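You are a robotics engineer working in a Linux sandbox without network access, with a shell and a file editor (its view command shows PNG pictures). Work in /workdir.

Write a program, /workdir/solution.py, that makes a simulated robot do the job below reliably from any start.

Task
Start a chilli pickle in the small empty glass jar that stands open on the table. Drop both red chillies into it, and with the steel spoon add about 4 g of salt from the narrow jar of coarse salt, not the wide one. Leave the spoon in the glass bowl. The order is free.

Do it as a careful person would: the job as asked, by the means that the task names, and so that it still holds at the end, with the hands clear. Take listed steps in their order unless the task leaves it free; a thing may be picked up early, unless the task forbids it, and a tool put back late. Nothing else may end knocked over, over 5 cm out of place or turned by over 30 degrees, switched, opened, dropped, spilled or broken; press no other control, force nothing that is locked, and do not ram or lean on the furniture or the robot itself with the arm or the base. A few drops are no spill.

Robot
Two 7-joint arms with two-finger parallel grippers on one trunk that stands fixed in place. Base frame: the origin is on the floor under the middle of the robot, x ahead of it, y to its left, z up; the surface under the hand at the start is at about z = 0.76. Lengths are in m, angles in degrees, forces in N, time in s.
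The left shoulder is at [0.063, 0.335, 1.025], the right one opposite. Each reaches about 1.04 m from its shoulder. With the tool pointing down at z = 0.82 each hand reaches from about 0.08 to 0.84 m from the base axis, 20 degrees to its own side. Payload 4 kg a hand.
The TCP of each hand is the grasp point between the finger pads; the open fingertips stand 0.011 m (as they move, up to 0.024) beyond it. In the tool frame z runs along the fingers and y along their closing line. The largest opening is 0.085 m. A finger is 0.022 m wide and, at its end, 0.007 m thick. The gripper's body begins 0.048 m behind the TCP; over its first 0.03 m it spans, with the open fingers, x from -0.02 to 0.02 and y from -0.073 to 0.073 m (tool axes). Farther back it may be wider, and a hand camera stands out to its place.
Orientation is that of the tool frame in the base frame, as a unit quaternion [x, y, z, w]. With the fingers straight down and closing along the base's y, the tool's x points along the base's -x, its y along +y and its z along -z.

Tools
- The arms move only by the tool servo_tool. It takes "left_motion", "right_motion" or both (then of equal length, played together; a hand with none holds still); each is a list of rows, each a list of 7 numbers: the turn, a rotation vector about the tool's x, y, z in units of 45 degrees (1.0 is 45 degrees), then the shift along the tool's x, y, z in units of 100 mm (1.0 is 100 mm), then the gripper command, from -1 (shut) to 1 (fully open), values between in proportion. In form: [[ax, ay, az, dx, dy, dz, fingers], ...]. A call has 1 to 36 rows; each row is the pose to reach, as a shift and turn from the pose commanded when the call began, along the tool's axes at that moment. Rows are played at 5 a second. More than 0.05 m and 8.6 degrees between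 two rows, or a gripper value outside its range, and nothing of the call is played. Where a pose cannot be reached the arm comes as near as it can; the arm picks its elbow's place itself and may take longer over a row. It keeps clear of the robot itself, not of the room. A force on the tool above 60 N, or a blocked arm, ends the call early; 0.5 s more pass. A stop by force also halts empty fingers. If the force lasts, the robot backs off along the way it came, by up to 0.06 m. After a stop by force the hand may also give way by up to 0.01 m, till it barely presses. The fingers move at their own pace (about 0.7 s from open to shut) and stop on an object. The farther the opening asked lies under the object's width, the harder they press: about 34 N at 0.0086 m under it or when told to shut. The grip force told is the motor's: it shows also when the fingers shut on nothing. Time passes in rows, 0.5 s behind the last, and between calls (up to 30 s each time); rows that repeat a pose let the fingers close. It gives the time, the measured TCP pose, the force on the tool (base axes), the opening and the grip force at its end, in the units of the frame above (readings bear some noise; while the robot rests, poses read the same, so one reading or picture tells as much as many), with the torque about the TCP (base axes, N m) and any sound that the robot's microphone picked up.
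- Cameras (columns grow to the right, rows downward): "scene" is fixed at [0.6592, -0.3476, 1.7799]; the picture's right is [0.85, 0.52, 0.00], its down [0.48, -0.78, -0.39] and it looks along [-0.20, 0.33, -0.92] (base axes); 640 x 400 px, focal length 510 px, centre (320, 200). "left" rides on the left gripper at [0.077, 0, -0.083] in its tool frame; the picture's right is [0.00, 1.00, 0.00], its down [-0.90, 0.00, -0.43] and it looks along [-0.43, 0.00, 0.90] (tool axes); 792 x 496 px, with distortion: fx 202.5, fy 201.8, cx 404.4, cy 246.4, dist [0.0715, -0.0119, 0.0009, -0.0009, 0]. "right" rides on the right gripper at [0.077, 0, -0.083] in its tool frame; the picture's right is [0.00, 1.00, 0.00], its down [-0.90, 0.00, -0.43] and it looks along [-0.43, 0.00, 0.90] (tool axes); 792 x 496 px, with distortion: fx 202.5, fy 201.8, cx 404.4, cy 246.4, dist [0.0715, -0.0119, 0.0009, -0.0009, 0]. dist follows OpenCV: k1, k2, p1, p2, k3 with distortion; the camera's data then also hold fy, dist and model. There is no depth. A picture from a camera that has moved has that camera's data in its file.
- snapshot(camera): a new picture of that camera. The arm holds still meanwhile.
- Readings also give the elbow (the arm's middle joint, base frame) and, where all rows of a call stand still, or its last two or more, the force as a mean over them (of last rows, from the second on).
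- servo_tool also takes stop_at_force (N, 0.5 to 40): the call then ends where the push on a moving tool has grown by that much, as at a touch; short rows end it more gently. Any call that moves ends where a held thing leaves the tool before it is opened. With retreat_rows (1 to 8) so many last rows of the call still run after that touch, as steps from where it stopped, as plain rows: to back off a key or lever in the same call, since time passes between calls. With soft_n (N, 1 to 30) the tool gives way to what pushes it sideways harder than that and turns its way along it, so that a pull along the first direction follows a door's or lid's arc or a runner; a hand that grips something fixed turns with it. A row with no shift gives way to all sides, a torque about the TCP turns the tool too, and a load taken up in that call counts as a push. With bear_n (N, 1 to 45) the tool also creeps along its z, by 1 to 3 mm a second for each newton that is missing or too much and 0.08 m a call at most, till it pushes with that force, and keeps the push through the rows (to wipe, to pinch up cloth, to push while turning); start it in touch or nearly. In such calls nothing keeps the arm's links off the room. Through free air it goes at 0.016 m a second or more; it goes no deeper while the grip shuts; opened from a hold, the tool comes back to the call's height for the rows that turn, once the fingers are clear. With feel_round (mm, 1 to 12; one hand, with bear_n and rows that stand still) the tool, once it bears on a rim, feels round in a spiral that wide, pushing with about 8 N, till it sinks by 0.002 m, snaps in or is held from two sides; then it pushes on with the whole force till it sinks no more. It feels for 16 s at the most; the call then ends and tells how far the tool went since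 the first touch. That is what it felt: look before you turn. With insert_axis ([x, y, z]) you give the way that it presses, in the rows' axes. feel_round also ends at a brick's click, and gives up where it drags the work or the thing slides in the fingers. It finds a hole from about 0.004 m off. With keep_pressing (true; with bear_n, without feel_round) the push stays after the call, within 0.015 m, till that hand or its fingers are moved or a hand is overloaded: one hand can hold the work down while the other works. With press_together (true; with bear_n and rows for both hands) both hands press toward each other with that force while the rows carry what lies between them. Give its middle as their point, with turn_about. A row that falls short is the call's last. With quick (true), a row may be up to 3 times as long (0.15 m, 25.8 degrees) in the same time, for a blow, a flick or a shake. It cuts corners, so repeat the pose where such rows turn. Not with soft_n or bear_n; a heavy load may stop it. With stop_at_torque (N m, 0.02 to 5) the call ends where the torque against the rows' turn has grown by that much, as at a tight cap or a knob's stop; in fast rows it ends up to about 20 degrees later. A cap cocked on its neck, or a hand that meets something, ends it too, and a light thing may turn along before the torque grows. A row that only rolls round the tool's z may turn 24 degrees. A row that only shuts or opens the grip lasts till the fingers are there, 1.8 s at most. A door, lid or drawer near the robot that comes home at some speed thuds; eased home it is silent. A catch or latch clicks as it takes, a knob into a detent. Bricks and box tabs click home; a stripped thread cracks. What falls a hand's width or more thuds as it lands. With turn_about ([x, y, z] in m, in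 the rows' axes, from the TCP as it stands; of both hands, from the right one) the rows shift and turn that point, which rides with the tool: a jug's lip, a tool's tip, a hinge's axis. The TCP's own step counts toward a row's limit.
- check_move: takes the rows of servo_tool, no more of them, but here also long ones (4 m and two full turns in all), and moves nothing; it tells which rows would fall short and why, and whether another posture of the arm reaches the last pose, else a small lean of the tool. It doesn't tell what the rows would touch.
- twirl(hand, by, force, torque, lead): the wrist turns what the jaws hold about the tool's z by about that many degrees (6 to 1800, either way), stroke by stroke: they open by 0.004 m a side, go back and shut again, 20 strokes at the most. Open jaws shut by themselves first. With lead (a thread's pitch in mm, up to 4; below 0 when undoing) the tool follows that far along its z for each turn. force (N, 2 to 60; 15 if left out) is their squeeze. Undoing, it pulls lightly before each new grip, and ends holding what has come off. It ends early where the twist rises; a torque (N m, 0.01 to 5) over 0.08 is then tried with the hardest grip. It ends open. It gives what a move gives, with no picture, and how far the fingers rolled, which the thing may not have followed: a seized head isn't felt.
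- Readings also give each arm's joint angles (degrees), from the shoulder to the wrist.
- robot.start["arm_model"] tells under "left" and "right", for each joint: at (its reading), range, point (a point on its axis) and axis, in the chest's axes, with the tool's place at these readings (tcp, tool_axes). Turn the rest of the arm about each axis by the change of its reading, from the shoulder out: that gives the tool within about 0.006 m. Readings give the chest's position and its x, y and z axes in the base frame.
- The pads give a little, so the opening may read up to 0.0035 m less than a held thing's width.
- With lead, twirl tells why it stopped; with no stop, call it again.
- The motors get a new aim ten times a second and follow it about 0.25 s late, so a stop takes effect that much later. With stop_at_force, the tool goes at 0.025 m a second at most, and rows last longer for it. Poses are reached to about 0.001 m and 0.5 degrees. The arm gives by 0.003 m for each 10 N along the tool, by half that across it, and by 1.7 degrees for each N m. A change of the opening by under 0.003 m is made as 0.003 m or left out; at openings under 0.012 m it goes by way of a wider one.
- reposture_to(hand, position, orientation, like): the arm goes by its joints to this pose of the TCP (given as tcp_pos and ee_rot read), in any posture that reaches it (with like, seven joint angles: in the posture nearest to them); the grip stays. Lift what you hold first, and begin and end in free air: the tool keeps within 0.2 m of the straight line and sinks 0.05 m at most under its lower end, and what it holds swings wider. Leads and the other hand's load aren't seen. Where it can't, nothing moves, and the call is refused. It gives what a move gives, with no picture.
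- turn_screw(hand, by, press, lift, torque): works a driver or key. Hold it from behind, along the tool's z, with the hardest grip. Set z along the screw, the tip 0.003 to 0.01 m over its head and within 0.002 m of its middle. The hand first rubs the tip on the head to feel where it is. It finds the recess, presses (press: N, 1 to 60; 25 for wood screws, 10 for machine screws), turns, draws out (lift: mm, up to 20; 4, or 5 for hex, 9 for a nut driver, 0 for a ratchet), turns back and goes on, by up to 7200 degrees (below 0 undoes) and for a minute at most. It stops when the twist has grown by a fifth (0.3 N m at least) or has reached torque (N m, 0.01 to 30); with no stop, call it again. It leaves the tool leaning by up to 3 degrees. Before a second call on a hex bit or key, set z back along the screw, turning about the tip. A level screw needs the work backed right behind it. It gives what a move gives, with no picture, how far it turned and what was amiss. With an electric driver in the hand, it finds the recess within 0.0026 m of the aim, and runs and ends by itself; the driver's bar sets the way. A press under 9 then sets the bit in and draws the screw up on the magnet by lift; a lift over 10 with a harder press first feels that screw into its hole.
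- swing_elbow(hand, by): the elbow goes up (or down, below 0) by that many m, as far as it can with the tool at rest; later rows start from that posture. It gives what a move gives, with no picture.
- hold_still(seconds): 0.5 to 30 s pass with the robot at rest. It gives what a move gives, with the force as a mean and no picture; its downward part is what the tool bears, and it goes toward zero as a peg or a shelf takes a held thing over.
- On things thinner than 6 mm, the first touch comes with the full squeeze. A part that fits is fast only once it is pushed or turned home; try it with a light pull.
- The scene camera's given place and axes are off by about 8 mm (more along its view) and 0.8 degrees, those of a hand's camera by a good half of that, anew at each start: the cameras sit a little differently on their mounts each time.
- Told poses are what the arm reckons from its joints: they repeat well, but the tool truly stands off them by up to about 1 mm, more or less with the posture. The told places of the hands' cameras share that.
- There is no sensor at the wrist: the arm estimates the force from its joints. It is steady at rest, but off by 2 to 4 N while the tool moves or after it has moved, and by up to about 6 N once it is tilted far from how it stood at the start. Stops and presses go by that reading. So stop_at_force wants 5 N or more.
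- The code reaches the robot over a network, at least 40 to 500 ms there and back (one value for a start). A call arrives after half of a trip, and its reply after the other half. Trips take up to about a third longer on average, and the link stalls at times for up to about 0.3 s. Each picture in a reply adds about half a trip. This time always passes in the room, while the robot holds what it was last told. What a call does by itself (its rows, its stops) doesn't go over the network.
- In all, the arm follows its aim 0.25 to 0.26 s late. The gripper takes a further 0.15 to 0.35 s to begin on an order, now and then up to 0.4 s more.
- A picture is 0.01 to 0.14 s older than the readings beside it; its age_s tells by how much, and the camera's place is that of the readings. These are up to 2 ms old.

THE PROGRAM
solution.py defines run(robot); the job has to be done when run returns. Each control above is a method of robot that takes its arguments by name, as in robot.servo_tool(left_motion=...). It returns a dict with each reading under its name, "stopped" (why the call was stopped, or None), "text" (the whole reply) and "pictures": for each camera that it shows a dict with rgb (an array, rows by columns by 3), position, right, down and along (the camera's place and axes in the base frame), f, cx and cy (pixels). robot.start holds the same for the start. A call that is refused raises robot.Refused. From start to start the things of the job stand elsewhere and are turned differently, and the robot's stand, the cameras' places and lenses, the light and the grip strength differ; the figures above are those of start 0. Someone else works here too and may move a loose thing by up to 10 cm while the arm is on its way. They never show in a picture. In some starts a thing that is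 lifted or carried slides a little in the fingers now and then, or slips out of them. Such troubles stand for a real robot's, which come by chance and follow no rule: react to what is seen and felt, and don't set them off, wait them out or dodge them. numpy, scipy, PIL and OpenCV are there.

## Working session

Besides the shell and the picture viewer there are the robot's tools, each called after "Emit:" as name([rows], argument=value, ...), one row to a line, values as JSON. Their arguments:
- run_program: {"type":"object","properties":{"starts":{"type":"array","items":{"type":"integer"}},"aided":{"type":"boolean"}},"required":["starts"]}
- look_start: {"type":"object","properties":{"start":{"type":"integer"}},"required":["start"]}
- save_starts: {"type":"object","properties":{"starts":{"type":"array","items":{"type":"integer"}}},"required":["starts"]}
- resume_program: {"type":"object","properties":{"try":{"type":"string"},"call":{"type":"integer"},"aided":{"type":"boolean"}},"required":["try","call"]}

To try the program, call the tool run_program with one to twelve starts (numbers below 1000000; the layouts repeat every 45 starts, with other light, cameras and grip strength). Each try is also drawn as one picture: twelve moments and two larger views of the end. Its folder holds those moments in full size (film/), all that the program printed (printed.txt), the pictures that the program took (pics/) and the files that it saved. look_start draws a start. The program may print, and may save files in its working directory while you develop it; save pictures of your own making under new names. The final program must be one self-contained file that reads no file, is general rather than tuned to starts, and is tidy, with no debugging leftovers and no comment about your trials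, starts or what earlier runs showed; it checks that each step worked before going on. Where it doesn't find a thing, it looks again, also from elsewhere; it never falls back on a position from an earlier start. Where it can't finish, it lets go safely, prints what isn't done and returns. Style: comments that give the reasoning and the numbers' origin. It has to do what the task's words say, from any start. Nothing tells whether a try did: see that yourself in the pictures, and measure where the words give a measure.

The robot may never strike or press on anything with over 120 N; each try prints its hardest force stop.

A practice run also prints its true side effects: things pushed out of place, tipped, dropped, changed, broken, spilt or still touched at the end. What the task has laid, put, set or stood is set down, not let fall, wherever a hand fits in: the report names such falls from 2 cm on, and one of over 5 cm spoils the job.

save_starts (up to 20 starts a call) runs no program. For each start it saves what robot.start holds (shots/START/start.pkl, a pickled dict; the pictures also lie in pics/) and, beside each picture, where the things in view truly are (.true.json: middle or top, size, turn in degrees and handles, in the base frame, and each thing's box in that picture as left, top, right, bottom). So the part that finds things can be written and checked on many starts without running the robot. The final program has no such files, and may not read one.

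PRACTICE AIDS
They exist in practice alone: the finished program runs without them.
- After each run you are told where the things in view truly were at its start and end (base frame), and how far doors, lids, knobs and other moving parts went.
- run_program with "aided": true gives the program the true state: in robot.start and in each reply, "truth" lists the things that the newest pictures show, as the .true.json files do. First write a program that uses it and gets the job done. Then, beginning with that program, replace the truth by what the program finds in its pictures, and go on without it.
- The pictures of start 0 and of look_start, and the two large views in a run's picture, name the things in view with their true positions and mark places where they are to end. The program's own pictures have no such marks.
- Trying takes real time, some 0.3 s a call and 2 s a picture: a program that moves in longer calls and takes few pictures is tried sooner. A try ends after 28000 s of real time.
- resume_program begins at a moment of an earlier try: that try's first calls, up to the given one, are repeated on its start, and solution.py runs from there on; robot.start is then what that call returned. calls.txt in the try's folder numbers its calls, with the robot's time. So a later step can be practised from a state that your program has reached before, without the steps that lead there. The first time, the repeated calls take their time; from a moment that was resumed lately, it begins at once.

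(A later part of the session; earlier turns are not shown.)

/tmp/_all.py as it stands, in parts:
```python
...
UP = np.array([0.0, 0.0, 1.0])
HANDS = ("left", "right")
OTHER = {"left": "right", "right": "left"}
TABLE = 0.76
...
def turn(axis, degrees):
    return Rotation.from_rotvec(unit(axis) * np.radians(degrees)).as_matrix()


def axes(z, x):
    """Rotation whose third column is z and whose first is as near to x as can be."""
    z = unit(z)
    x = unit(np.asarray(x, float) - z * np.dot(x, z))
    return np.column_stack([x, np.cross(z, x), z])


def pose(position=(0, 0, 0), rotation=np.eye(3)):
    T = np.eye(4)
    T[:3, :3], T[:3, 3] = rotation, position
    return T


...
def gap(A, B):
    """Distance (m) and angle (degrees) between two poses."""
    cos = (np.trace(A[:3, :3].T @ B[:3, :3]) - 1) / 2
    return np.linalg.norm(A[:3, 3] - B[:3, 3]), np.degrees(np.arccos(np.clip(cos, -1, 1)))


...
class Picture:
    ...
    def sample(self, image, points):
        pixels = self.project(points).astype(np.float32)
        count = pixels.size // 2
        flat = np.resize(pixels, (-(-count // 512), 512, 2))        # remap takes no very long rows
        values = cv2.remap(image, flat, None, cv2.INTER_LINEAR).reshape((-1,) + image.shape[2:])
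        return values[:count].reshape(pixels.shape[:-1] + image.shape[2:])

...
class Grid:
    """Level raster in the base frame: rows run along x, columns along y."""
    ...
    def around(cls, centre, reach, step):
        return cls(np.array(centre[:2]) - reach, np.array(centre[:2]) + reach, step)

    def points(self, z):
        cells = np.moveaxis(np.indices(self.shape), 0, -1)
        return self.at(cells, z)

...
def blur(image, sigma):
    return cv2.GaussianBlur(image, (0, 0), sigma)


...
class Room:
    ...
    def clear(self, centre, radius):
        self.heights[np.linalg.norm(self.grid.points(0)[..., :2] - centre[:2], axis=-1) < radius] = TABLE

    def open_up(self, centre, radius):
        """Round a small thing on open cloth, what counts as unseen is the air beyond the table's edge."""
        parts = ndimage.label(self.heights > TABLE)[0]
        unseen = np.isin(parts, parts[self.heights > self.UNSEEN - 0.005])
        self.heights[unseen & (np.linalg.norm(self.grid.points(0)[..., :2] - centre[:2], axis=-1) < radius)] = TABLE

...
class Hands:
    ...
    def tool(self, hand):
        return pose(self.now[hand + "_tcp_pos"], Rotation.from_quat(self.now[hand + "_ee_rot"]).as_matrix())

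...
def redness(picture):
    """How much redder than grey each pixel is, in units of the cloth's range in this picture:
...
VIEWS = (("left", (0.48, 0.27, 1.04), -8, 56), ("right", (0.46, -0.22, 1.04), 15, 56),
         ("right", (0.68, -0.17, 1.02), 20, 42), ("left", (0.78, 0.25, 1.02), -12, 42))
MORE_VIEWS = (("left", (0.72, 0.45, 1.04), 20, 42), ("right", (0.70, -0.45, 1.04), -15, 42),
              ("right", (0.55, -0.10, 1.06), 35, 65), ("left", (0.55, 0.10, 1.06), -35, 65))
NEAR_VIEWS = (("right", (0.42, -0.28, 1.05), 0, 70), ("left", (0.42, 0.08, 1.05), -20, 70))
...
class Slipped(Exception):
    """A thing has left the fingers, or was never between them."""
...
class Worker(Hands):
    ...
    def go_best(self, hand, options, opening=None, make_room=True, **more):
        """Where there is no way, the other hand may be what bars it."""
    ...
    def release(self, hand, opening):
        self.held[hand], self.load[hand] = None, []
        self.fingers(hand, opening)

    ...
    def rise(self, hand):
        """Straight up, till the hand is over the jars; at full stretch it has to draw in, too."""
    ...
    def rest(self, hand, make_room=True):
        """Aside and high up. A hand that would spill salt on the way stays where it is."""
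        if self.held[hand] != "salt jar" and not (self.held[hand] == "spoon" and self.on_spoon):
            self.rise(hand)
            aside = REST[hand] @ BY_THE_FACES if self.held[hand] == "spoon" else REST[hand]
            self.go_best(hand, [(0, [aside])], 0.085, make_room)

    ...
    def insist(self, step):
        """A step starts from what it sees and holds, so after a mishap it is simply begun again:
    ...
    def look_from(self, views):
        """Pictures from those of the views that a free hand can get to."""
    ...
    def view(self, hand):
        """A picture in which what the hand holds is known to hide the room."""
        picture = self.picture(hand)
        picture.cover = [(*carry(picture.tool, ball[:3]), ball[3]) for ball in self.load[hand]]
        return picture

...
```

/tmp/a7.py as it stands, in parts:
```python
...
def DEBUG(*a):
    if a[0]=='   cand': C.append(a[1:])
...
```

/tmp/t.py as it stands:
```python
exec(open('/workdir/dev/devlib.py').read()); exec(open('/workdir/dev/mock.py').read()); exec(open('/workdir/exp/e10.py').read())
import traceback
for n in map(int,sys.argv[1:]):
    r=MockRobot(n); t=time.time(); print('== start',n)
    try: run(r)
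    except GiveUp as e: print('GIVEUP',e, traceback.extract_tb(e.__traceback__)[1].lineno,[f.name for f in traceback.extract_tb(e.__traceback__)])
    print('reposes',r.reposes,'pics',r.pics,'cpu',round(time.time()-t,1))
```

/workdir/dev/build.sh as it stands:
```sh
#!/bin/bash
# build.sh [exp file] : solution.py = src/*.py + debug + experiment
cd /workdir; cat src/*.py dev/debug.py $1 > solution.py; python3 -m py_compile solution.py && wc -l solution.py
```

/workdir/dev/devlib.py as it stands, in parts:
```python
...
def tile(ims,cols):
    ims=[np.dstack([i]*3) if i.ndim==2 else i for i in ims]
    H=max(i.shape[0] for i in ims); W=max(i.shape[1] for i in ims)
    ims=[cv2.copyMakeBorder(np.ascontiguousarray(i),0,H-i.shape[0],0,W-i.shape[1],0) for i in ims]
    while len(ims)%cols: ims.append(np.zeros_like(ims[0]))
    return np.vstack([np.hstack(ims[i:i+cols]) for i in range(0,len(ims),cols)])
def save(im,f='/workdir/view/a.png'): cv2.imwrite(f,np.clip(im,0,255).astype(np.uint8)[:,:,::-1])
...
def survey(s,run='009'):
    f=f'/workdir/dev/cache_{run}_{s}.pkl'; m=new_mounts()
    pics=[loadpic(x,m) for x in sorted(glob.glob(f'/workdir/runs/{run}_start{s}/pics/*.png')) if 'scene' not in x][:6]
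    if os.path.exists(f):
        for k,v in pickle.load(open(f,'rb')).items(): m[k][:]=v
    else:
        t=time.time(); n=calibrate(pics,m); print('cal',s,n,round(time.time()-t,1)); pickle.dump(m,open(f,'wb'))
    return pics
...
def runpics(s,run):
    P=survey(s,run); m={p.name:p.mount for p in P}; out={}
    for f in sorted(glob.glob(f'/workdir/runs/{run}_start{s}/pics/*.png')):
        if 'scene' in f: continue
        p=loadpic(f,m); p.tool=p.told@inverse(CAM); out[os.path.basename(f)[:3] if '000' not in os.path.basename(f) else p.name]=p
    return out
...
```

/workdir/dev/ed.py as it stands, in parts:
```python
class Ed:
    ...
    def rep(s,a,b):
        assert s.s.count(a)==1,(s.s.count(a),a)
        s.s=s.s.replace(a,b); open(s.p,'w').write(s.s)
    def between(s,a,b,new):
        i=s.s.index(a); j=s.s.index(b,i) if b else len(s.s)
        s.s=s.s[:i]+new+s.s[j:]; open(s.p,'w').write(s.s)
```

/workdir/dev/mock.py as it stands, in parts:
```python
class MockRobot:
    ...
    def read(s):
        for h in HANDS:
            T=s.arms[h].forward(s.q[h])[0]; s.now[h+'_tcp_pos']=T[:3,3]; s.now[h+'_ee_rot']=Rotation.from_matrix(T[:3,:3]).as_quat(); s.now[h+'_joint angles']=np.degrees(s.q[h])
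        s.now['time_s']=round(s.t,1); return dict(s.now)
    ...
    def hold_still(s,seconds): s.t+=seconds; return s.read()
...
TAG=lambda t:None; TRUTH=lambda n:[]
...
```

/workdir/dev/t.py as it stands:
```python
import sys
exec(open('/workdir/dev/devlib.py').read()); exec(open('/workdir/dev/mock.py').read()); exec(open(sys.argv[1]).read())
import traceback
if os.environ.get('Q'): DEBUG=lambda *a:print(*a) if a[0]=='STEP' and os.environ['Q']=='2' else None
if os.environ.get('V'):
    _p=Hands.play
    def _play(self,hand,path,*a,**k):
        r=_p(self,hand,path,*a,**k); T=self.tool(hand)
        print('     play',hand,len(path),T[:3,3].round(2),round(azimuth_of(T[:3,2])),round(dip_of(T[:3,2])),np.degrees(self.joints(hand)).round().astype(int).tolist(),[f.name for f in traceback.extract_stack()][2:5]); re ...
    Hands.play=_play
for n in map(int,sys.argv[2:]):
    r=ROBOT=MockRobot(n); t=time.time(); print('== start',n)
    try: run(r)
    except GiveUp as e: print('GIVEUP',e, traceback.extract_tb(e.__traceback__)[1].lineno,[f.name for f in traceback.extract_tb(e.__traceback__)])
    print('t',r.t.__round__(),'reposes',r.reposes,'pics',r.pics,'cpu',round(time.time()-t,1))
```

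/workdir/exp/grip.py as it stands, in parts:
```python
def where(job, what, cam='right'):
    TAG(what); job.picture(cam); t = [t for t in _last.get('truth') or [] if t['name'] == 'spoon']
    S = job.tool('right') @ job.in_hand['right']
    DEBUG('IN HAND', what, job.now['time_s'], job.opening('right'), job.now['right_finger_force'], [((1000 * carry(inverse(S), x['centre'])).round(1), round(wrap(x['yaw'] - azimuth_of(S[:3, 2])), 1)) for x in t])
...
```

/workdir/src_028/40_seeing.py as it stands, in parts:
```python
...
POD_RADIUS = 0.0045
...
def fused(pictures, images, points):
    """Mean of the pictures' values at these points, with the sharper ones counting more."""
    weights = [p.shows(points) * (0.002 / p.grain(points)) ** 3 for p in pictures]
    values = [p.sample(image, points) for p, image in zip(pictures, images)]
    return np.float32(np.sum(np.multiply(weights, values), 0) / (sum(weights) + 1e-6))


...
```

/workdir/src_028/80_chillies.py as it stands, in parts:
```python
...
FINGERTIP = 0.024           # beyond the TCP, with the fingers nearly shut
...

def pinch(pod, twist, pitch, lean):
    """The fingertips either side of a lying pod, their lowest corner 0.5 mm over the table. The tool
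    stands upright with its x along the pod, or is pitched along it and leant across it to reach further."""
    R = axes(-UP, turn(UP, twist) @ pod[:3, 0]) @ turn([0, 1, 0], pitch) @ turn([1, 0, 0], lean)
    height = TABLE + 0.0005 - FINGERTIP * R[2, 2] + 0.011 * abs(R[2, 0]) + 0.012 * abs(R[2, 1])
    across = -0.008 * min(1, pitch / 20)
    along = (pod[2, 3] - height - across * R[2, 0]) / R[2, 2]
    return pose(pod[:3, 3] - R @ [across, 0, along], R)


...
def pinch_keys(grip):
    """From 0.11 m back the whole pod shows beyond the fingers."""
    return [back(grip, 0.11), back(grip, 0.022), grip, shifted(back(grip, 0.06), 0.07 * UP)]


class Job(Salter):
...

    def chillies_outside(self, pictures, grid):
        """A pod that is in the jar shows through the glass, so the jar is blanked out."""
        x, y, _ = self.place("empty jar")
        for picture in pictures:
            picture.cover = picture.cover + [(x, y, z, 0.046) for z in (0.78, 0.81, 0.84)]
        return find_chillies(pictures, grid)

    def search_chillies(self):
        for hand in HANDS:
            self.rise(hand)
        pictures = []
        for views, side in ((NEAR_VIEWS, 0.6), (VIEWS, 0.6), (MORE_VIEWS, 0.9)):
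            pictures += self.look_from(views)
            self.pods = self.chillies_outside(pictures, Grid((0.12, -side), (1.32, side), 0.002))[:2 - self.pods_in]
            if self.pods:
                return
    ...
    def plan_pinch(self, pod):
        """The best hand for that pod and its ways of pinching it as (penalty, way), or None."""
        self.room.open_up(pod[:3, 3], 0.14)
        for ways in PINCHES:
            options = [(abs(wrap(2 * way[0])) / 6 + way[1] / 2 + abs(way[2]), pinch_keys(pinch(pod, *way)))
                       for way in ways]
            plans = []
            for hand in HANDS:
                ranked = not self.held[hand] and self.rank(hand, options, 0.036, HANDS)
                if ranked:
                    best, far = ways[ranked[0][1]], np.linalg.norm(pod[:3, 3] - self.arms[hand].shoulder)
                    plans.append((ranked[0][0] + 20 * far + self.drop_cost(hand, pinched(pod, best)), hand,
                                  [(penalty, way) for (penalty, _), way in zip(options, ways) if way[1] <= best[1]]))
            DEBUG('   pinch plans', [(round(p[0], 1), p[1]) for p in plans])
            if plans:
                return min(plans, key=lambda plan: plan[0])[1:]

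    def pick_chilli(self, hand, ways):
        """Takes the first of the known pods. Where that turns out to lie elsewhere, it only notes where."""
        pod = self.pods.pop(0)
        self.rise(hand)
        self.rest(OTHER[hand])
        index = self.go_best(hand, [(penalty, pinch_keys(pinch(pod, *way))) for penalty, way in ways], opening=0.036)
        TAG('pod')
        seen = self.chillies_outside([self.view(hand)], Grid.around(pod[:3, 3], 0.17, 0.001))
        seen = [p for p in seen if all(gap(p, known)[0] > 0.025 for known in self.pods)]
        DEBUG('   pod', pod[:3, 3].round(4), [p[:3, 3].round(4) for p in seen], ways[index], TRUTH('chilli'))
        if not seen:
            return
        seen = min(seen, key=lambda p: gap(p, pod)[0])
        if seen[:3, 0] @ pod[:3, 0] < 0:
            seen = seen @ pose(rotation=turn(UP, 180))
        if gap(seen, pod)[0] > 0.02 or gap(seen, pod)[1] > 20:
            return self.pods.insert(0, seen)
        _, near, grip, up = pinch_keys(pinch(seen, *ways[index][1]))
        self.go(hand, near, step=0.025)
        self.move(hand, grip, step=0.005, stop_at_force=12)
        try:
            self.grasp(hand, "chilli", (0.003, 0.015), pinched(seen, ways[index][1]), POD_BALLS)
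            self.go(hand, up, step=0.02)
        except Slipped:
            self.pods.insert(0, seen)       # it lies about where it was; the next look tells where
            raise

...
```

View /workdir/view/a.png

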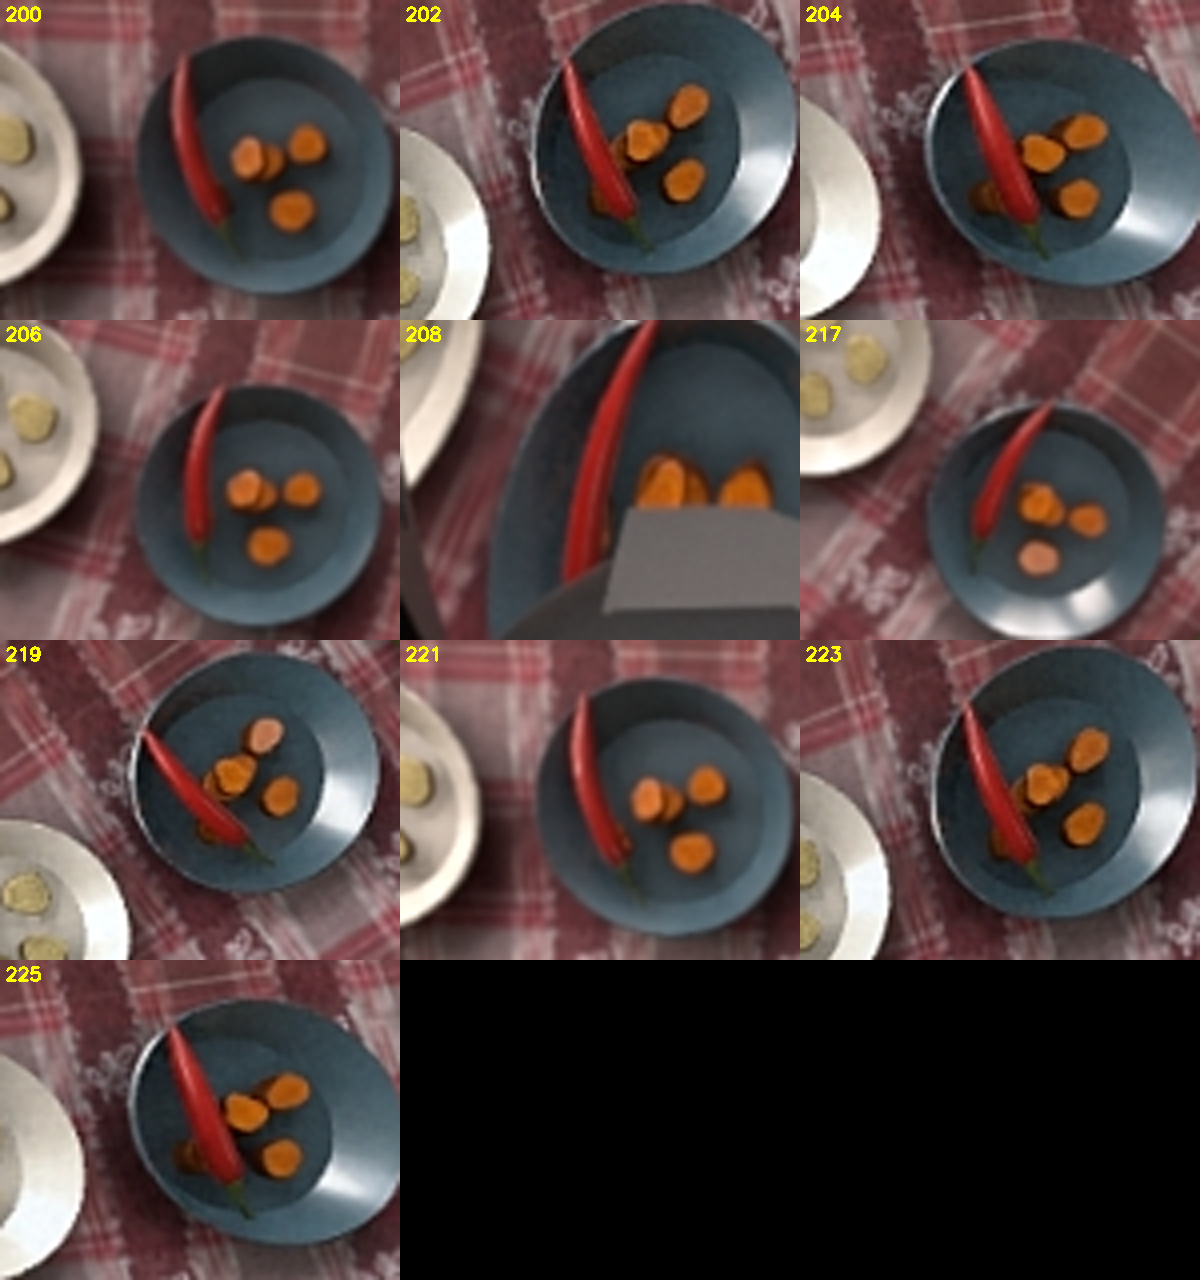

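```bash
cd /workdir && cat > /tmp/p44b.py <<'E'
exec(open('/workdir/dev/devlib.py').read())
P=runpics(44,'033')
c=np.array([0.518,-0.129,0.777]); ims=[]
g=Grid.around(c,0.07,0.001)
def yellow(p):
    y=np.log(p.rgb.astype(np.float32)+8)@np.float32([0,1,-1]); return y-np.median(y)
for n in ['200','202','204','206']:
    p=P[n]; r=p.sample(redness(p),g.points(0.778)); y=p.sample(yellow(p),g.points(0.778))
    print(n,np.percentile(r[65:76,68:72],[10,50,90]).round(2),np.percentile(y[65:76,68:72],[10,50,90]).round(2), 'turm', r[71,52].round(2), y[71,52].round(2))
    ims+=[cv2.resize(x,None,fx=2.2,fy=2.2) for x in (p.sample(p.rgb,g.points(0.778)),np.uint8(np.clip(r*80,0,255)),np.uint8(np.clip(y*200+60,0,255)),np.uint8(r-2*np.maximum(0,y-0.3)>1.55)*255)]
save(tile(ims,4))
E
python3 /tmp/p44b.py
```

```text
200 [0.99 2.16 2.85] [0.01 0.08 0.15] turm 1.17 0.73
202 [2.62 3.07 3.22] [0.11 0.19 0.32] turm 1.24 1.33
204 [2.87 3.12 3.31] [0.11 0.14 0.17] turm 1.26 1.65
206 [1.13 2.17 2.81] [0.02 0.1  0.16] turm 1.26 0.84
```

View /workdir/view/a.png

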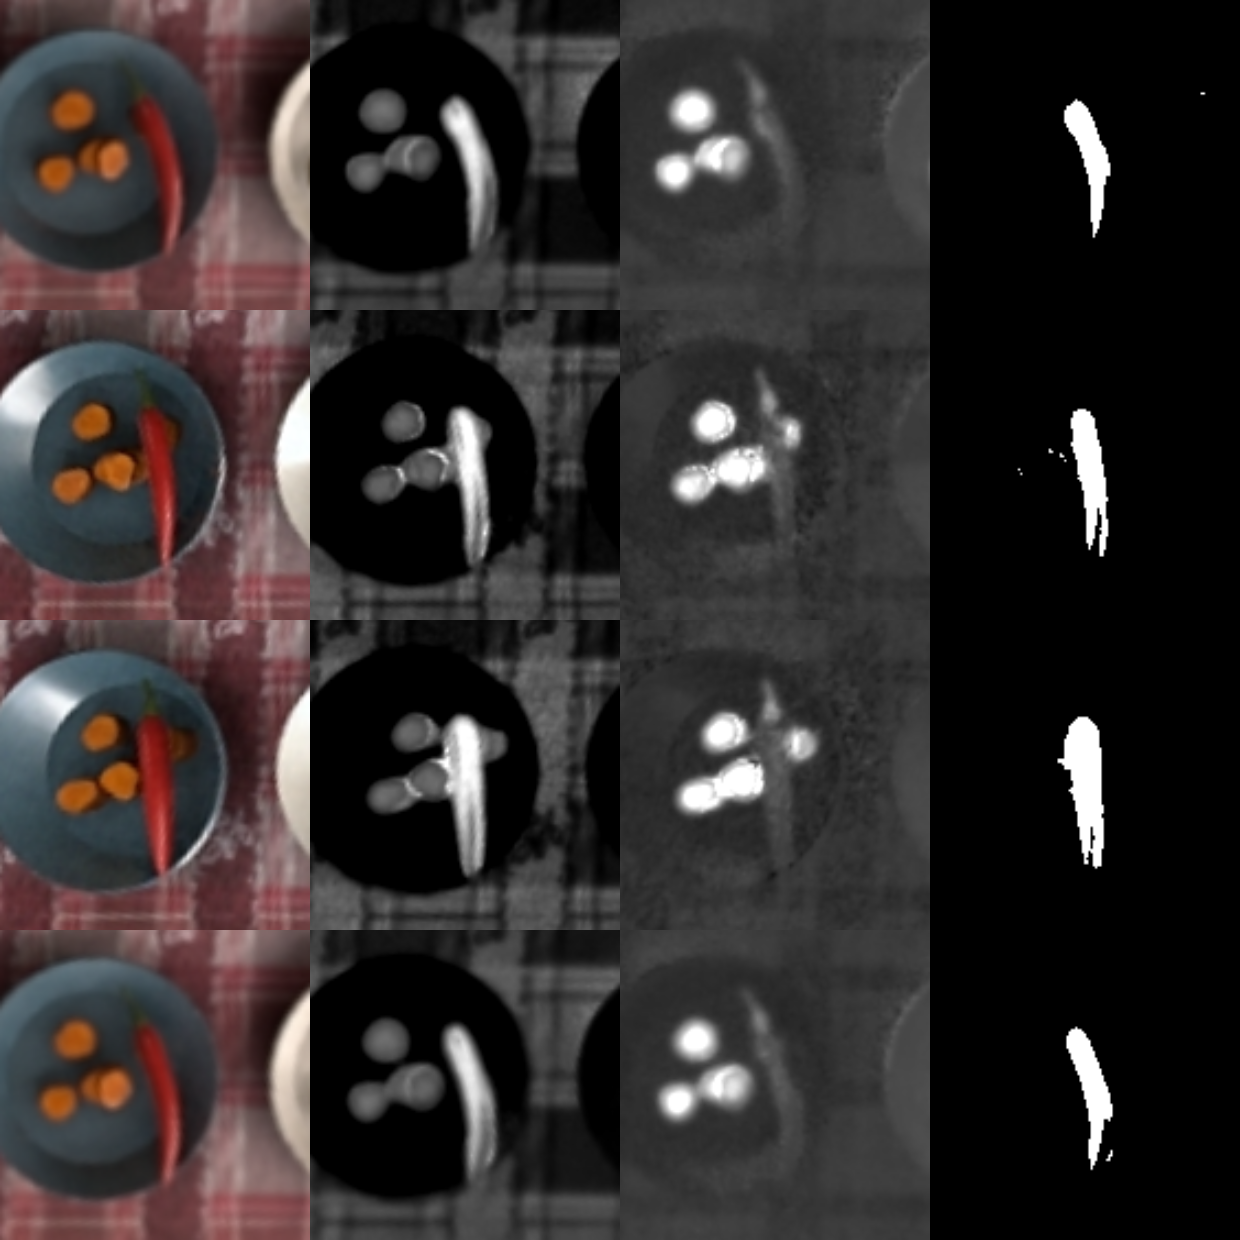

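```bash
cd /workdir && cp -r src src_v1 && python3 - <<'E'
exec(open('/workdir/dev/ed.py').read())
e=Ed('src/40_seeing.py')
e.between('def find_chillies(pictures, grid):','def red_in_jar','''def pods_at(pictures, grid, lift):
    """Red pods that lie so far over the cloth, each as a score and a pose on its middle with x along it. They are
    about 70 by 9 mm, two to three times as red as the cloth and as bright, which the dark spikes of pepper are not.
    In one close picture they score 2.6 or more, the spikes 2.1; in the mean of several far ones 2.0 and 1.5."""
    points = grid.points(TABLE + lift + POD_RADIUS + 0.0015)
    red = blur(fused(pictures, [redness(p) for p in pictures], points), 0.001 / grid.step)
    light = fused(pictures, [np.log(p.rgb[..., 0].astype(np.float32) + 8) for p in pictures], points)
    cloth = np.float32((red > 0.3) & (red < 1.3))
    light -= blur(light * cloth, 0.025 / grid.step) / (blur(cloth, 0.025 / grid.step) + 1e-6)
    parts = ndimage.label(cv2.morphologyEx(np.uint8(red > 1.55), cv2.MORPH_CLOSE, np.ones((3, 3))))[0]
    cut_off = np.concatenate([parts[0], parts[-1], parts[:, 0], parts[:, -1]])
    pods = []
    for k in np.setdiff1d(np.flatnonzero(np.bincount(parts.ravel()) * grid.step ** 2 > 0.00015), [0, *cut_off]):
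        body, strength = points[parts == k], np.percentile(red[parts == k], 80)
        centre = body.mean(0)
        axis = np.linalg.svd(body - centre, full_matrices=False)[2][0]
        side = np.cross(UP, axis)
        s, t = (body - centre) @ axis, (body - centre) @ side
        bend = np.polyfit(s, t, 2)
        length, width = np.ptp(s), 3.5 * np.std(t - np.polyval(bend, s))
        score = strength + 2 * np.median(light[parts == k])
        if 0.035 < length < 0.1 and width < 0.025: DEBUG('   cand', lift, centre.round(3), 'len %.3f w %.4f str %.2f score %.2f mass %.0f' % (length, width, strength, score, 1e6 * np.sum(red[parts == k] - 1.55) * grid.step ** 2))
        if 0.048 < length < 0.09 and width < 0.02 and strength < 3.7 and score > (2.3 if len(pictures) == 1 else 1.85):
            middle = centre + bend[2] * side - 0.0015 * UP
            pods.append((score, pose(middle, axes(UP, axis + bend[1] * side))))
    return pods


def find_chillies(pictures, grid, lifts=(0.0,)):
    """The pods' poses, plainest first."""
    pods = []
    for _, pod in sorted((found for lift in lifts for found in pods_at(pictures, grid, lift)), key=lambda f: -f[0]):
        if all(gap(pod, other)[0] > 0.025 for other in pods):
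            pods.append(pod)
    return pods


''')
E
cat > /tmp/p44c.py <<'E'
exec(open('/workdir/dev/devlib.py').read())
P=runpics(44,'033')
L=np.arange(0,0.0301,0.003).round(3)
for views in (['200','202'],['200','202','204','206','208','210']):
    print(views); t=time.time(); print([p[:3,3].round(4) for p in find_chillies([P[n] for n in views],Grid((0.12,-.6),(1.32,.6),0.002),L)],time.time()-t)
for n in ['200','202','206','217']: find_chillies([P[n]],Grid.around([.518,-.129],0.17,0.001),[0.012])
print('start'); print([p[:3,3].round(4) for p in find_chillies(survey(44,'033'),Grid((0.12,-.6),(1.32,.6),0.002),L[:5])])
E
python3 /tmp/p44c.py
```

```text
['200', '202']
   cand 0.006 [ 0.517 -0.127  0.772] len 0.059 w 0.0095 str 2.59 score 2.81 mass 281
   cand 0.009 [ 0.517 -0.127  0.775] len 0.059 w 0.0099 str 2.78 score 3.21 mass 379
   cand 0.012 [ 0.519 -0.127  0.778] len 0.058 w 0.0106 str 2.80 score 3.38 mass 427
   cand 0.015 [ 0.52  -0.126  0.781] len 0.058 w 0.0109 str 2.71 score 3.35 mass 398
   cand 0.018 [ 0.518 -0.127  0.784] len 0.051 w 0.0111 str 2.51 score 3.15 mass 298
   cand 0.018 [0.743 0.423 0.784] len 0.064 w 0.0249 str 1.77 score 0.02 mass 153
   cand 0.021 [ 0.518 -0.127  0.787] len 0.042 w 0.0114 str 2.32 score 2.84 mass 185
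   cand 0.021 [0.741 0.421 0.787] len 0.063 w 0.0249 str 1.75 score 0.00 mass 147
   cand 0.024 [0.738 0.418 0.79 ] len 0.062 w 0.0244 str 1.77 score -0.01 mass 149
   cand 0.027 [0.736 0.415 0.793] len 0.062 w 0.0246 str 1.76 score 0.01 mass 148
   cand 0.03 [0.734 0.412 0.796] len 0.062 w 0.0236 str 1.77 score 0.01 mass 140
[array([ 0.5193, -0.1256,  0.7765])] 4.173058986663818
['200', '202', '204', '206', '208', '210']
   cand 0.0 [0.757 0.434 0.766] len 0.055 w 0.0141 str 1.68 score 0.40 mass 34
   cand 0.003 [ 0.51  -0.127  0.769] len 0.038 w 0.0100 str 2.40 score 2.49 mass 167
   cand 0.003 [0.754 0.432 0.769] len 0.056 w 0.0163 str 1.68 score 0.33 mass 45
   cand 0.006 [ 0.516 -0.127  0.772] len 0.059 w 0.0094 str 2.54 score 2.72 mass 267
   cand 0.006 [0.753 0.431 0.772] len 0.055 w 0.0171 str 1.70 score 0.26 mass 60
   cand 0.009 [ 0.519 -0.127  0.775] len 0.061 w 0.0095 str 2.71 score 3.08 mass 356
   cand 0.009 [0.751 0.429 0.775] len 0.053 w 0.0185 str 1.70 score 0.22 mass 69
   cand 0.012 [ 0.52  -0.127  0.778] len 0.061 w 0.0101 str 2.74 score 3.31 mass 408
   cand 0.012 [0.749 0.427 0.778] len 0.054 w 0.0184 str 1.72 score 0.17 mass 81
   cand 0.015 [ 0.519 -0.127  0.781] len 0.060 w 0.0105 str 2.68 score 3.31 mass 389
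   cand 0.015 [0.748 0.425 0.781] len 0.054 w 0.0179 str 1.74 score 0.19 mass 87
   cand 0.018 [ 0.519 -0.127  0.784] len 0.055 w 0.0106 str 2.55 score 3.15 mass 309
   cand 0.018 [0.746 0.423 0.784] len 0.051 w 0.0186 str 1.75 score 0.23 mass 94
   cand 0.021 [ 0.516 -0.128  0.787] len 0.042 w 0.0105 str 2.36 score 2.84 mass 214
   cand 0.021 [0.745 0.42  0.787] len 0.052 w 0.0190 str 1.76 score 0.27 mass 98
   cand 0.024 [ 0.514 -0.129  0.79 ] len 0.038 w 0.0102 str 2.18 score 2.48 mass 144
   cand 0.024 [0.744 0.417 0.79 ] len 0.051 w 0.0184 str 1.77 score 0.31 mass 100
   cand 0.027 [ 0.511 -0.132  0.793] len 0.035 w 0.0089 str 2.16 score 2.53 mass 114
   cand 0.027 [0.743 0.413 0.793] len 0.052 w 0.0179 str 1.76 score 0.36 mass 99
   cand 0.03 [ 0.511 -0.133  0.796] len 0.035 w 0.0082 str 2.18 score 2.57 mass 110
   cand 0.03 [0.742 0.409 0.796] len 0.053 w 0.0174 str 1.75 score 0.39 mass 90
[array([ 0.5192, -0.1255,  0.7795])] 9.15738582611084
   cand 0.012 [ 0.518 -0.127  0.778] len 0.060 w 0.0103 str 2.80 score 3.24 mass 394
   cand 0.012 [ 0.522 -0.127  0.778] len 0.066 w 0.0146 str 2.94 score 3.61 mass 557
   cand 0.012 [ 0.519 -0.126  0.778] len 0.062 w 0.0100 str 2.65 score 3.08 mass 355
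   cand 0.012 [ 0.52  -0.127  0.778] len 0.062 w 0.0092 str 2.49 score 3.02 mass 284
start
   cand 0.0 [ 0.239 -0.311  0.766] len 0.068 w 0.0093 str 2.19 score 2.63 mass 283
   cand 0.0 [ 0.358 -0.321  0.766] len 0.064 w 0.0116 str 2.30 score 2.69 mass 291
   cand 0.0 [0.753 0.44  0.766] len 0.045 w 0.0149 str 1.76 score 0.37 mass 67
   cand 0.003 [ 0.239 -0.31   0.769] len 0.068 w 0.0090 str 2.16 score 2.60 mass 268
   cand 0.003 [ 0.359 -0.321  0.769] len 0.063 w 0.0113 str 2.27 score 2.65 mass 266
   cand 0.003 [0.748 0.439 0.769] len 0.052 w 0.0178 str 1.76 score 0.34 mass 76
   cand 0.006 [ 0.239 -0.309  0.772] len 0.068 w 0.0091 str 2.17 score 2.57 mass 251
   cand 0.006 [ 0.36  -0.32   0.772] len 0.061 w 0.0108 str 2.21 score 2.59 mass 233
   cand 0.006 [0.746 0.437 0.772] len 0.049 w 0.0178 str 1.77 score 0.31 mass 87
   cand 0.009 [ 0.239 -0.308  0.775] len 0.066 w 0.0090 str 2.14 score 2.54 mass 233
   cand 0.009 [ 0.361 -0.319  0.775] len 0.059 w 0.0113 str 2.13 score 2.48 mass 199
   cand 0.009 [0.744 0.435 0.775] len 0.053 w 0.0181 str 1.79 score 0.33 mass 95
   cand 0.012 [ 0.239 -0.307  0.778] len 0.064 w 0.0086 str 2.15 score 2.56 mass 215
   cand 0.012 [ 0.361 -0.318  0.778] len 0.056 w 0.0104 str 2.07 score 2.43 mass 170
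   cand 0.012 [0.745 0.43  0.778] len 0.056 w 0.0193 str 1.78 score 0.34 mass 102
[array([ 0.3585, -0.3207,  0.7645]), array([ 0.2366, -0.311 ,  0.7645])]
```

```bash
cd /workdir && python3 - <<'E'
exec(open('/workdir/dev/ed.py').read())
e=Ed('src/40_seeing.py')
e.rep('''    """Red pods that lie so far over the cloth, each as a score and a pose on its middle with x along it. They are
    about 70 by 9 mm, two to three times as red as the cloth and as bright, which the dark spikes of pepper are not.
    In one close picture they score 2.6 or more, the spikes 2.1; in the mean of several far ones 2.0 and 1.5."""''',
'''    """Red pods that lie so far over the cloth: each one's score, amount of red, and pose on its middle with x along
    it. They are about 70 by 9 mm, two to three times as red as the cloth and as bright, which the dark spikes of pepper
    are not. In one close picture they score 2.6 or more, the spikes 2.1; in the mean of several far ones 2 and 1.5."""''')
e.rep("pods.append((score, pose(middle,","pods.append((score, np.sum(red[parts == k] - 1.55), pose(middle,")
e.between('def find_chillies(','def red_in_jar','''def find_chillies(pictures, grid, lifts=(0.0,)):
    """The pods' poses, plainest first. Most red shows at the height where the pictures agree on a pod."""
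    found = [pod for lift in lifts for pod in pods_at(pictures, grid, lift)]
    return [pod for _, red, pod in sorted(found, key=lambda each: -each[0])
            if not any(more > red and gap(pod, other)[0] < 0.025 for _, more, other in found)]


''')
E
cat > /tmp/fp.py <<'E'
exec(open('/workdir/dev/devlib.py').read())
L=np.arange(0,0.0301,0.006).round(3)
DEBUG=lambda *a:None
todo=[('032',s) for s in range(34,42)]+[('031',s) for s in range(30,34)]+[('033',s) for s in (42,43)]+[('028',s) for s in (49,54,57,62,63,68,71,73)]+[('027',s) for s in (16,25,18,1,2,3,7,8)]
for run,s in todo[int(sys.argv[1])::2]:
    P=survey(s,run); g=Grid((0.12,-.6),(1.32,.6),0.002)
    found=[pod for lift in L for pod in pods_at(P,g,lift)]
    print(run,s,[(p[:3,3].round(3).tolist(),round(float(sc),2)) for sc,red,p in sorted(found,key=lambda e:-e[0]) if not any(m>red and gap(p,o)[0]<0.025 for _,m,o in found)],flush=True)
E
(python3 /tmp/fp.py 0 > /tmp/fp0.txt &  python3 /tmp/fp.py 1 > /tmp/fp1.txt; wait); cat /tmp/fp0.txt /tmp/fp1.txt | grep -v ^cal
```

```text
032 34 [([0.352, -0.345, 0.765], 2.52), ([0.337, 0.017, 0.765], 2.23)]
032 36 [([0.273, 0.161, 0.765], 3.08), ([0.422, -0.274, 0.765], 2.8)]
032 38 [([0.254, -0.014, 0.765], 2.81), ([0.274, -0.248, 0.764], 2.76)]
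032 40 [([0.251, -0.163, 0.765], 2.9), ([0.396, -0.263, 0.765], 2.39)]
031 30 [([0.368, -0.232, 0.765], 2.64), ([0.376, 0.094, 0.765], 2.44)]
031 32 [([0.249, 0.029, 0.765], 3.16), ([0.326, -0.142, 0.765], 3.14)]
033 42 [([0.335, -0.278, 0.765], 2.84), ([0.352, 0.03, 0.765], 2.67)]
028 49 [([0.252, -0.006, 0.765], 3.12), ([0.265, -0.259, 0.765], 3.08)]
028 57 [([0.295, -0.206, 0.765], 2.88), ([0.288, 0.075, 0.765], 2.78)]
028 63 [([0.618, -0.206, 0.765], 2.76), ([0.835, -0.461, 0.764], 2.51)]
028 71 [([0.385, -0.226, 0.765], 2.8), ([0.278, -0.263, 0.765], 2.53)]
027 16 [([0.945, -0.58, 0.789], 2.32)]
027 18 [([0.618, -0.207, 0.765], 3.04), ([0.833, -0.465, 0.764], 2.99)]
027 2 [([0.272, -0.329, 0.764], 2.86), ([0.376, -0.039, 0.765], 2.83)]
027 7 [([0.318, -0.013, 0.765], 3.12), ([0.283, -0.258, 0.765], 2.89)]
032 35 [([0.259, -0.302, 0.764], 2.89), ([0.315, -0.051, 0.765], 2.79)]
032 37 [([0.311, -0.407, 0.765], 2.82), ([0.35, 0.12, 0.765], 2.62)]
032 39 [([0.402, -0.379, 0.765], 2.52), ([0.297, -0.118, 0.765], 2.49)]
032 41 [([0.323, -0.298, 0.765], 2.9), ([0.355, 0.09, 0.765], 2.53)]
031 31 [([0.271, 0.003, 0.765], 2.91), ([0.428, -0.33, 0.765], 2.34)]
031 33 [([0.31, 0.014, 0.765], 3.0), ([0.348, -0.252, 0.765], 2.88)]
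033 43 [([0.3, -0.223, 0.765], 2.92), ([0.435, -0.414, 0.764], 2.36)]
028 54 [([0.294, -0.145, 0.765], 3.28), ([0.354, -0.076, 0.765], 2.85)]
028 62 [([0.254, -0.121, 0.765], 3.12), ([0.367, -0.038, 0.765], 2.62)]
028 68 [([0.422, -0.107, 0.765], 2.53), ([0.281, -0.268, 0.765], 2.5)]
028 73 [([0.302, -0.25, 0.765], 2.9), ([0.393, 0.079, 0.765], 2.72)]
027 25 [([1.156, -0.539, 0.764], 2.64)]
027 1 [([0.248, -0.194, 0.765], 2.95), ([0.315, -0.352, 0.765], 2.49)]
027 3 [([0.263, -0.246, 0.764], 2.8), ([0.386, -0.053, 0.764], 2.51)]
027 8 [([0.408, -0.287, 0.765], 2.7), ([0.411, 0.044, 0.765], 2.69)]
```

```bash
cd /workdir && cat > /tmp/p16.py <<'E'
exec(open('/workdir/dev/devlib.py').read())
L=np.arange(0,0.0301,0.003).round(3); DEBUG=lambda *a:None
for run,s in (('027',16),('027',25),('027',18)):
    P=survey(s,run); g=Grid((0.6,-.75),(1.32,-.3),0.002)
    print(s,[(float(l),round(float(sc),2),round(4*float(m))) for l in L for sc,m,p in pods_at(P,g,l)])
E
python3 /tmp/p16.py; cat exp/chilli.py; cat exp/repose.py | head -40
```

```text
16 [(0.0, 2.6, 643), (0.0, 2.91, 561), (0.003, 2.51, 604), (0.003, 2.9, 508), (0.006, 2.48, 548), (0.006, 2.88, 447), (0.009, 2.45, 484), (0.009, 2.82, 396), (0.012, 2.39, 417), (0.012, 2.77, 349), (0.015, 2.35, 355), (0.015, 2.67, 309), (0.018, 2.29, 307), (0.018, 2.57, 274), (0.021, 2.29, 274), (0.021, 2.53, 246), (0.024, 2.28, 253), (0.024, 2.48, 230), (0.027, 2.32, 238), (0.027, 2.47, 221), (0.03, 2.29, 233), (0.03, 2.44, 215)]
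25 [(0.0, 2.64, 402), (0.003, 2.62, 382), (0.006, 2.62, 351), (0.009, 2.56, 320), (0.012, 2.45, 282), (0.015, 2.41, 241), (0.018, 2.34, 201), (0.021, 2.31, 163), (0.024, 2.28, 150), (0.027, 2.26, 139), (0.03, 2.19, 124)]
18 [(0.0, 2.99, 610), (0.003, 2.98, 575), (0.006, 2.95, 535), (0.009, 2.82, 482), (0.012, 2.75, 423), (0.015, 2.7, 379), (0.018, 2.61, 352), (0.021, 2.64, 335), (0.024, 2.56, 307), (0.027, 2.58, 283), (0.03, 2.53, 273)]

def run(robot):
    job = Job(robot)
    for text, step in (("look", job.look_around), ("chillies", job.add_chillies), ("clear", job.let_go)):
        try:
            job.insist(step)
        except (GiveUp, robot.Refused) as reason:
            print("Not done: %s (%s)." % (text, reason))
        DEBUG('STEP', text, job.now['time_s'])
    print("In the jar: about %.1f g of salt and %d red chillies." % (job.salt, job.pods_in))

def run(robot):
    job = Job(robot)
    cases = [([-1,42,14,105,-98,91,56],[40,29,-9,104,-16,-18,-71]), 
             ([-18,38,-10,117,-102,72,68],[41,25,-15,112,-47,-32,-46]),
             ([-7,61,-13,60,-76,81,29],[-21,32,13,113,95,-84,-127]), ([-1,42,14,105,-98,91,56],)]
    job.insist(job.look_around)
    job.insist(job.take_spoon)
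    job.show_spoon()
    job.rest('left')
    arm = job.arms['right']
    for case in cases:
        for q in np.radians(case):
            DEBUG('CASE', np.degrees(q))
            ok = job.change_posture('right', arm.forward(q)[0], q, None)
            DEBUG(' ->', ok, np.degrees(job.joints('right')).round(), job.now['time_s'])
    job.insist(job.return_spoon)
```

```bash
cd /workdir && python3 - <<'E'
exec(open('/workdir/dev/ed.py').read())
e=Ed('src/80_chillies.py')
e.rep('''def pinch(pod, twist, pitch, lean):
    """The fingertips either side of a lying pod, their lowest corner 0.5 mm over the table. The tool
    stands upright with its x along the pod, or is pitched along it and leant across it to reach further."""
    R = axes(-UP, turn(UP, twist) @ pod[:3, 0]) @ turn([0, 1, 0], pitch) @ turn([1, 0, 0], lean)
    height = TABLE + 0.0005 - FINGERTIP''','''def lift_of(pod):
    """How far over the cloth a pod lies: one that has slipped from the hand may have fallen on something."""
    return pod[2, 3] - POD_RADIUS - TABLE


def pinch(pod, twist, pitch, lean):
    """The fingertips either side of a lying pod, their lowest corner 0.5 mm over its underside. The tool
    stands upright with its x along the pod, or is pitched along it and leant across it to reach further."""
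    R = axes(-UP, turn(UP, twist) @ pod[:3, 0]) @ turn([0, 1, 0], pitch) @ turn([1, 0, 0], lean)
    height = TABLE + lift_of(pod) + 0.0005 - FINGERTIP''')
e.rep('''    def chillies_outside(self, pictures, grid):''','''    def chillies_outside(self, pictures, grid, lifts=(0.0,)):''')
e.rep('''        return find_chillies(pictures, grid)

    def search_chillies(self):
        for hand in HANDS:
            self.rise(hand)
        pictures = []
        for views, side in ((NEAR_VIEWS, 0.6), (VIEWS, 0.6), (MORE_VIEWS, 0.9)):
            pictures += self.look_from(views)
            self.pods = self.chillies_outside(pictures, Grid((0.12, -side), (1.32, side), 0.002))[:2 - self.pods_in]
''','''        return find_chillies(pictures, grid, lifts)

    def search_chillies(self):
        """All over the table, and up to 30 mm over it, which takes in the saucers and the board."""
        for hand in HANDS:
            self.rise(hand)
        pictures, grid = [], Grid((0.12, -0.9), (1.32, 0.9), 0.002)
        for views in (NEAR_VIEWS, VIEWS, MORE_VIEWS):
            pictures += self.look_from(views)
            self.pods = self.chillies_outside(pictures, grid, np.linspace(0, 0.03, 11))[:2 - self.pods_in]
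''')
e.rep('''        self.room.open_up(pod[:3, 3], 0.14)
''','''        self.room.open_up(pod[:3, 3], 0.14)
        if lift_of(pod) > 0.002:        # it is seen, so what the map has over it is only the shadow of its support
            self.room.clear(pod[:3, 3], 0.04)
''')
e.rep('''        """Takes the first of the known pods. Where that turns out to lie elsewhere, it only notes where."""
        pod = self.pods.pop(0)
        self.rise(hand)
        self.rest(OTHER[hand])
        index = self.go_best(hand, [(penalty, pinch_keys(pinch(pod, *way))) for penalty, way in ways], opening=0.036)
        TAG('pod')
        seen = self.chillies_outside([self.view(hand)], Grid.around(pod[:3, 3], 0.17, 0.001))
''','''        """Takes the first of the known pods. Where that turns out to lie elsewhere, it only notes where.
        Among other things the fingers open only 7 mm wider than the pod on each side, and stop at a lighter touch."""
        pod = self.pods.pop(0)
        on_cloth = lift_of(pod) < 0.002
        opening, touch = (0.036, 12) if on_cloth else (0.024, 7)
        self.rise(hand)
        self.rest(OTHER[hand])
        index = self.go_best(hand, [(penalty, pinch_keys(pinch(pod, *way))) for penalty, way in ways], opening=opening)
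        TAG('pod')
        seen = self.chillies_outside([self.view(hand)], Grid.around(pod[:3, 3], 0.17, 0.001), [lift_of(pod)])
''')
e.rep('''stop_at_force=12)
        try:''','''stop_at_force=touch)
        DEBUG('   down', self.stop, (self.tool(hand)[:3, 3] - grip[:3, 3]).round(4))
        try:''')
e.rep('''            self.pods.insert(0, seen)       # it lies about where it was; the next look tells where
''','''            if on_cloth:
                self.pods.insert(0, seen)       # it lies about where it was; the next look tells where
''')
e.rep('''np.linalg.norm(pod[:3, 3] - self.arms[hand].shoulder)
''','''np.linalg.norm(pod[:3, 3] - self.arms[hand].shoulder)
''')
E
cat > exp/fallen.py <<'E'

def run(robot):
    job = Job(robot)
    job.insist(job.look_around)
    bowl = job.places['glass bowl']
    rng = np.random.default_rng(int(1e4 * abs(robot.start['left_tcp_pos'][0] + robot.start['right_tcp_pos'][1])))
    # blue saucer, white saucer, green chillies
    spots = [bowl[:2] + d + rng.uniform(-0.02, 0.02, 2) for d in ((-0.123, -0.263), (-0.123, -0.128), (-0.13, -0.38))]
    plain, done = job.drop_chilli, []
    def drop(hand):
        k = job.pods_in
        if k in done: return plain(hand)
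        done.append(k)
        spot = spots[0] if k == 0 else spots[1 if rng.random() < 0.7 else 2]
        job.rise(hand)
        R = job.aim[hand][:3, :3]
        job.go_best(hand, [(abs(a) / 30, [pose([*spot, 0.86], turn(UP, a) @ R)]) for a in range(-90, 91, 30)])
        job.release(hand, 0.03)
        job.now = robot.hold_still(seconds=1.5)
        DEBUG('LET FALL', spot)
        raise Slipped('let fall')
    job.drop_chilli = drop
    for text, step in (("chillies", job.add_chillies), ("clear", job.let_go)):
        try:
            job.insist(step)
        except (GiveUp, robot.Refused) as reason:
            print("Not done: %s (%s)." % (text, reason))
        DEBUG('STEP', text, job.now['time_s'])
    print("In the jar: about %.1f g of salt and %d red chillies." % (job.salt, job.pods_in))
E
cat > /tmp/p44d.py <<'E'
exec(open('/workdir/dev/devlib.py').read()); DEBUG=lambda *a:None
P=runpics(44,'033')
L=np.linspace(0,0.03,11); g=Grid((0.12, -0.9), (1.32, 0.9), 0.002)
for views in (['200','202'],['200','202','204','206','208','210','212','215','217','219']):
    t=time.process_time(); print([p[:3,3].round(4) for p in find_chillies([P[n] for n in views],g,L)],time.process_time()-t)
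import resource; print(resource.getrusage(0).ru_maxrss/1e3)
E
python3 /tmp/p44d.py; grep -n "find_chillies\|chillies_outside" dev/t.py dev/mock*.py 2>/dev/null
```

```text
[array([ 0.5193, -0.1256,  0.7765])] 5.370796178
[array([ 0.5197, -0.1255,  0.7765])] 25.405654085000002
539.576
dev/mock.py:66:find_chillies=lambda p,g:[x.copy() for x in ROBOT.pods if np.all((g.cell(x[:3,3])>0)&(g.cell(x[:3,3])<g.shape))]
```

```bash
cd /workdir && sed -i 's/^find_chillies=lambda p,g:/find_chillies=lambda p,g,l=0:/' dev/mock.py && Q=1 python3 dev/t.py exp/none.py 1 2>&1 | tail -3; dev/build.sh exp/fallen.py
```

```text
== start 1
In the jar: about 4.0 g of salt and 2 red chillies.
t 307 reposes 0 pics 65 cpu 13.3
2426 solution.py
```

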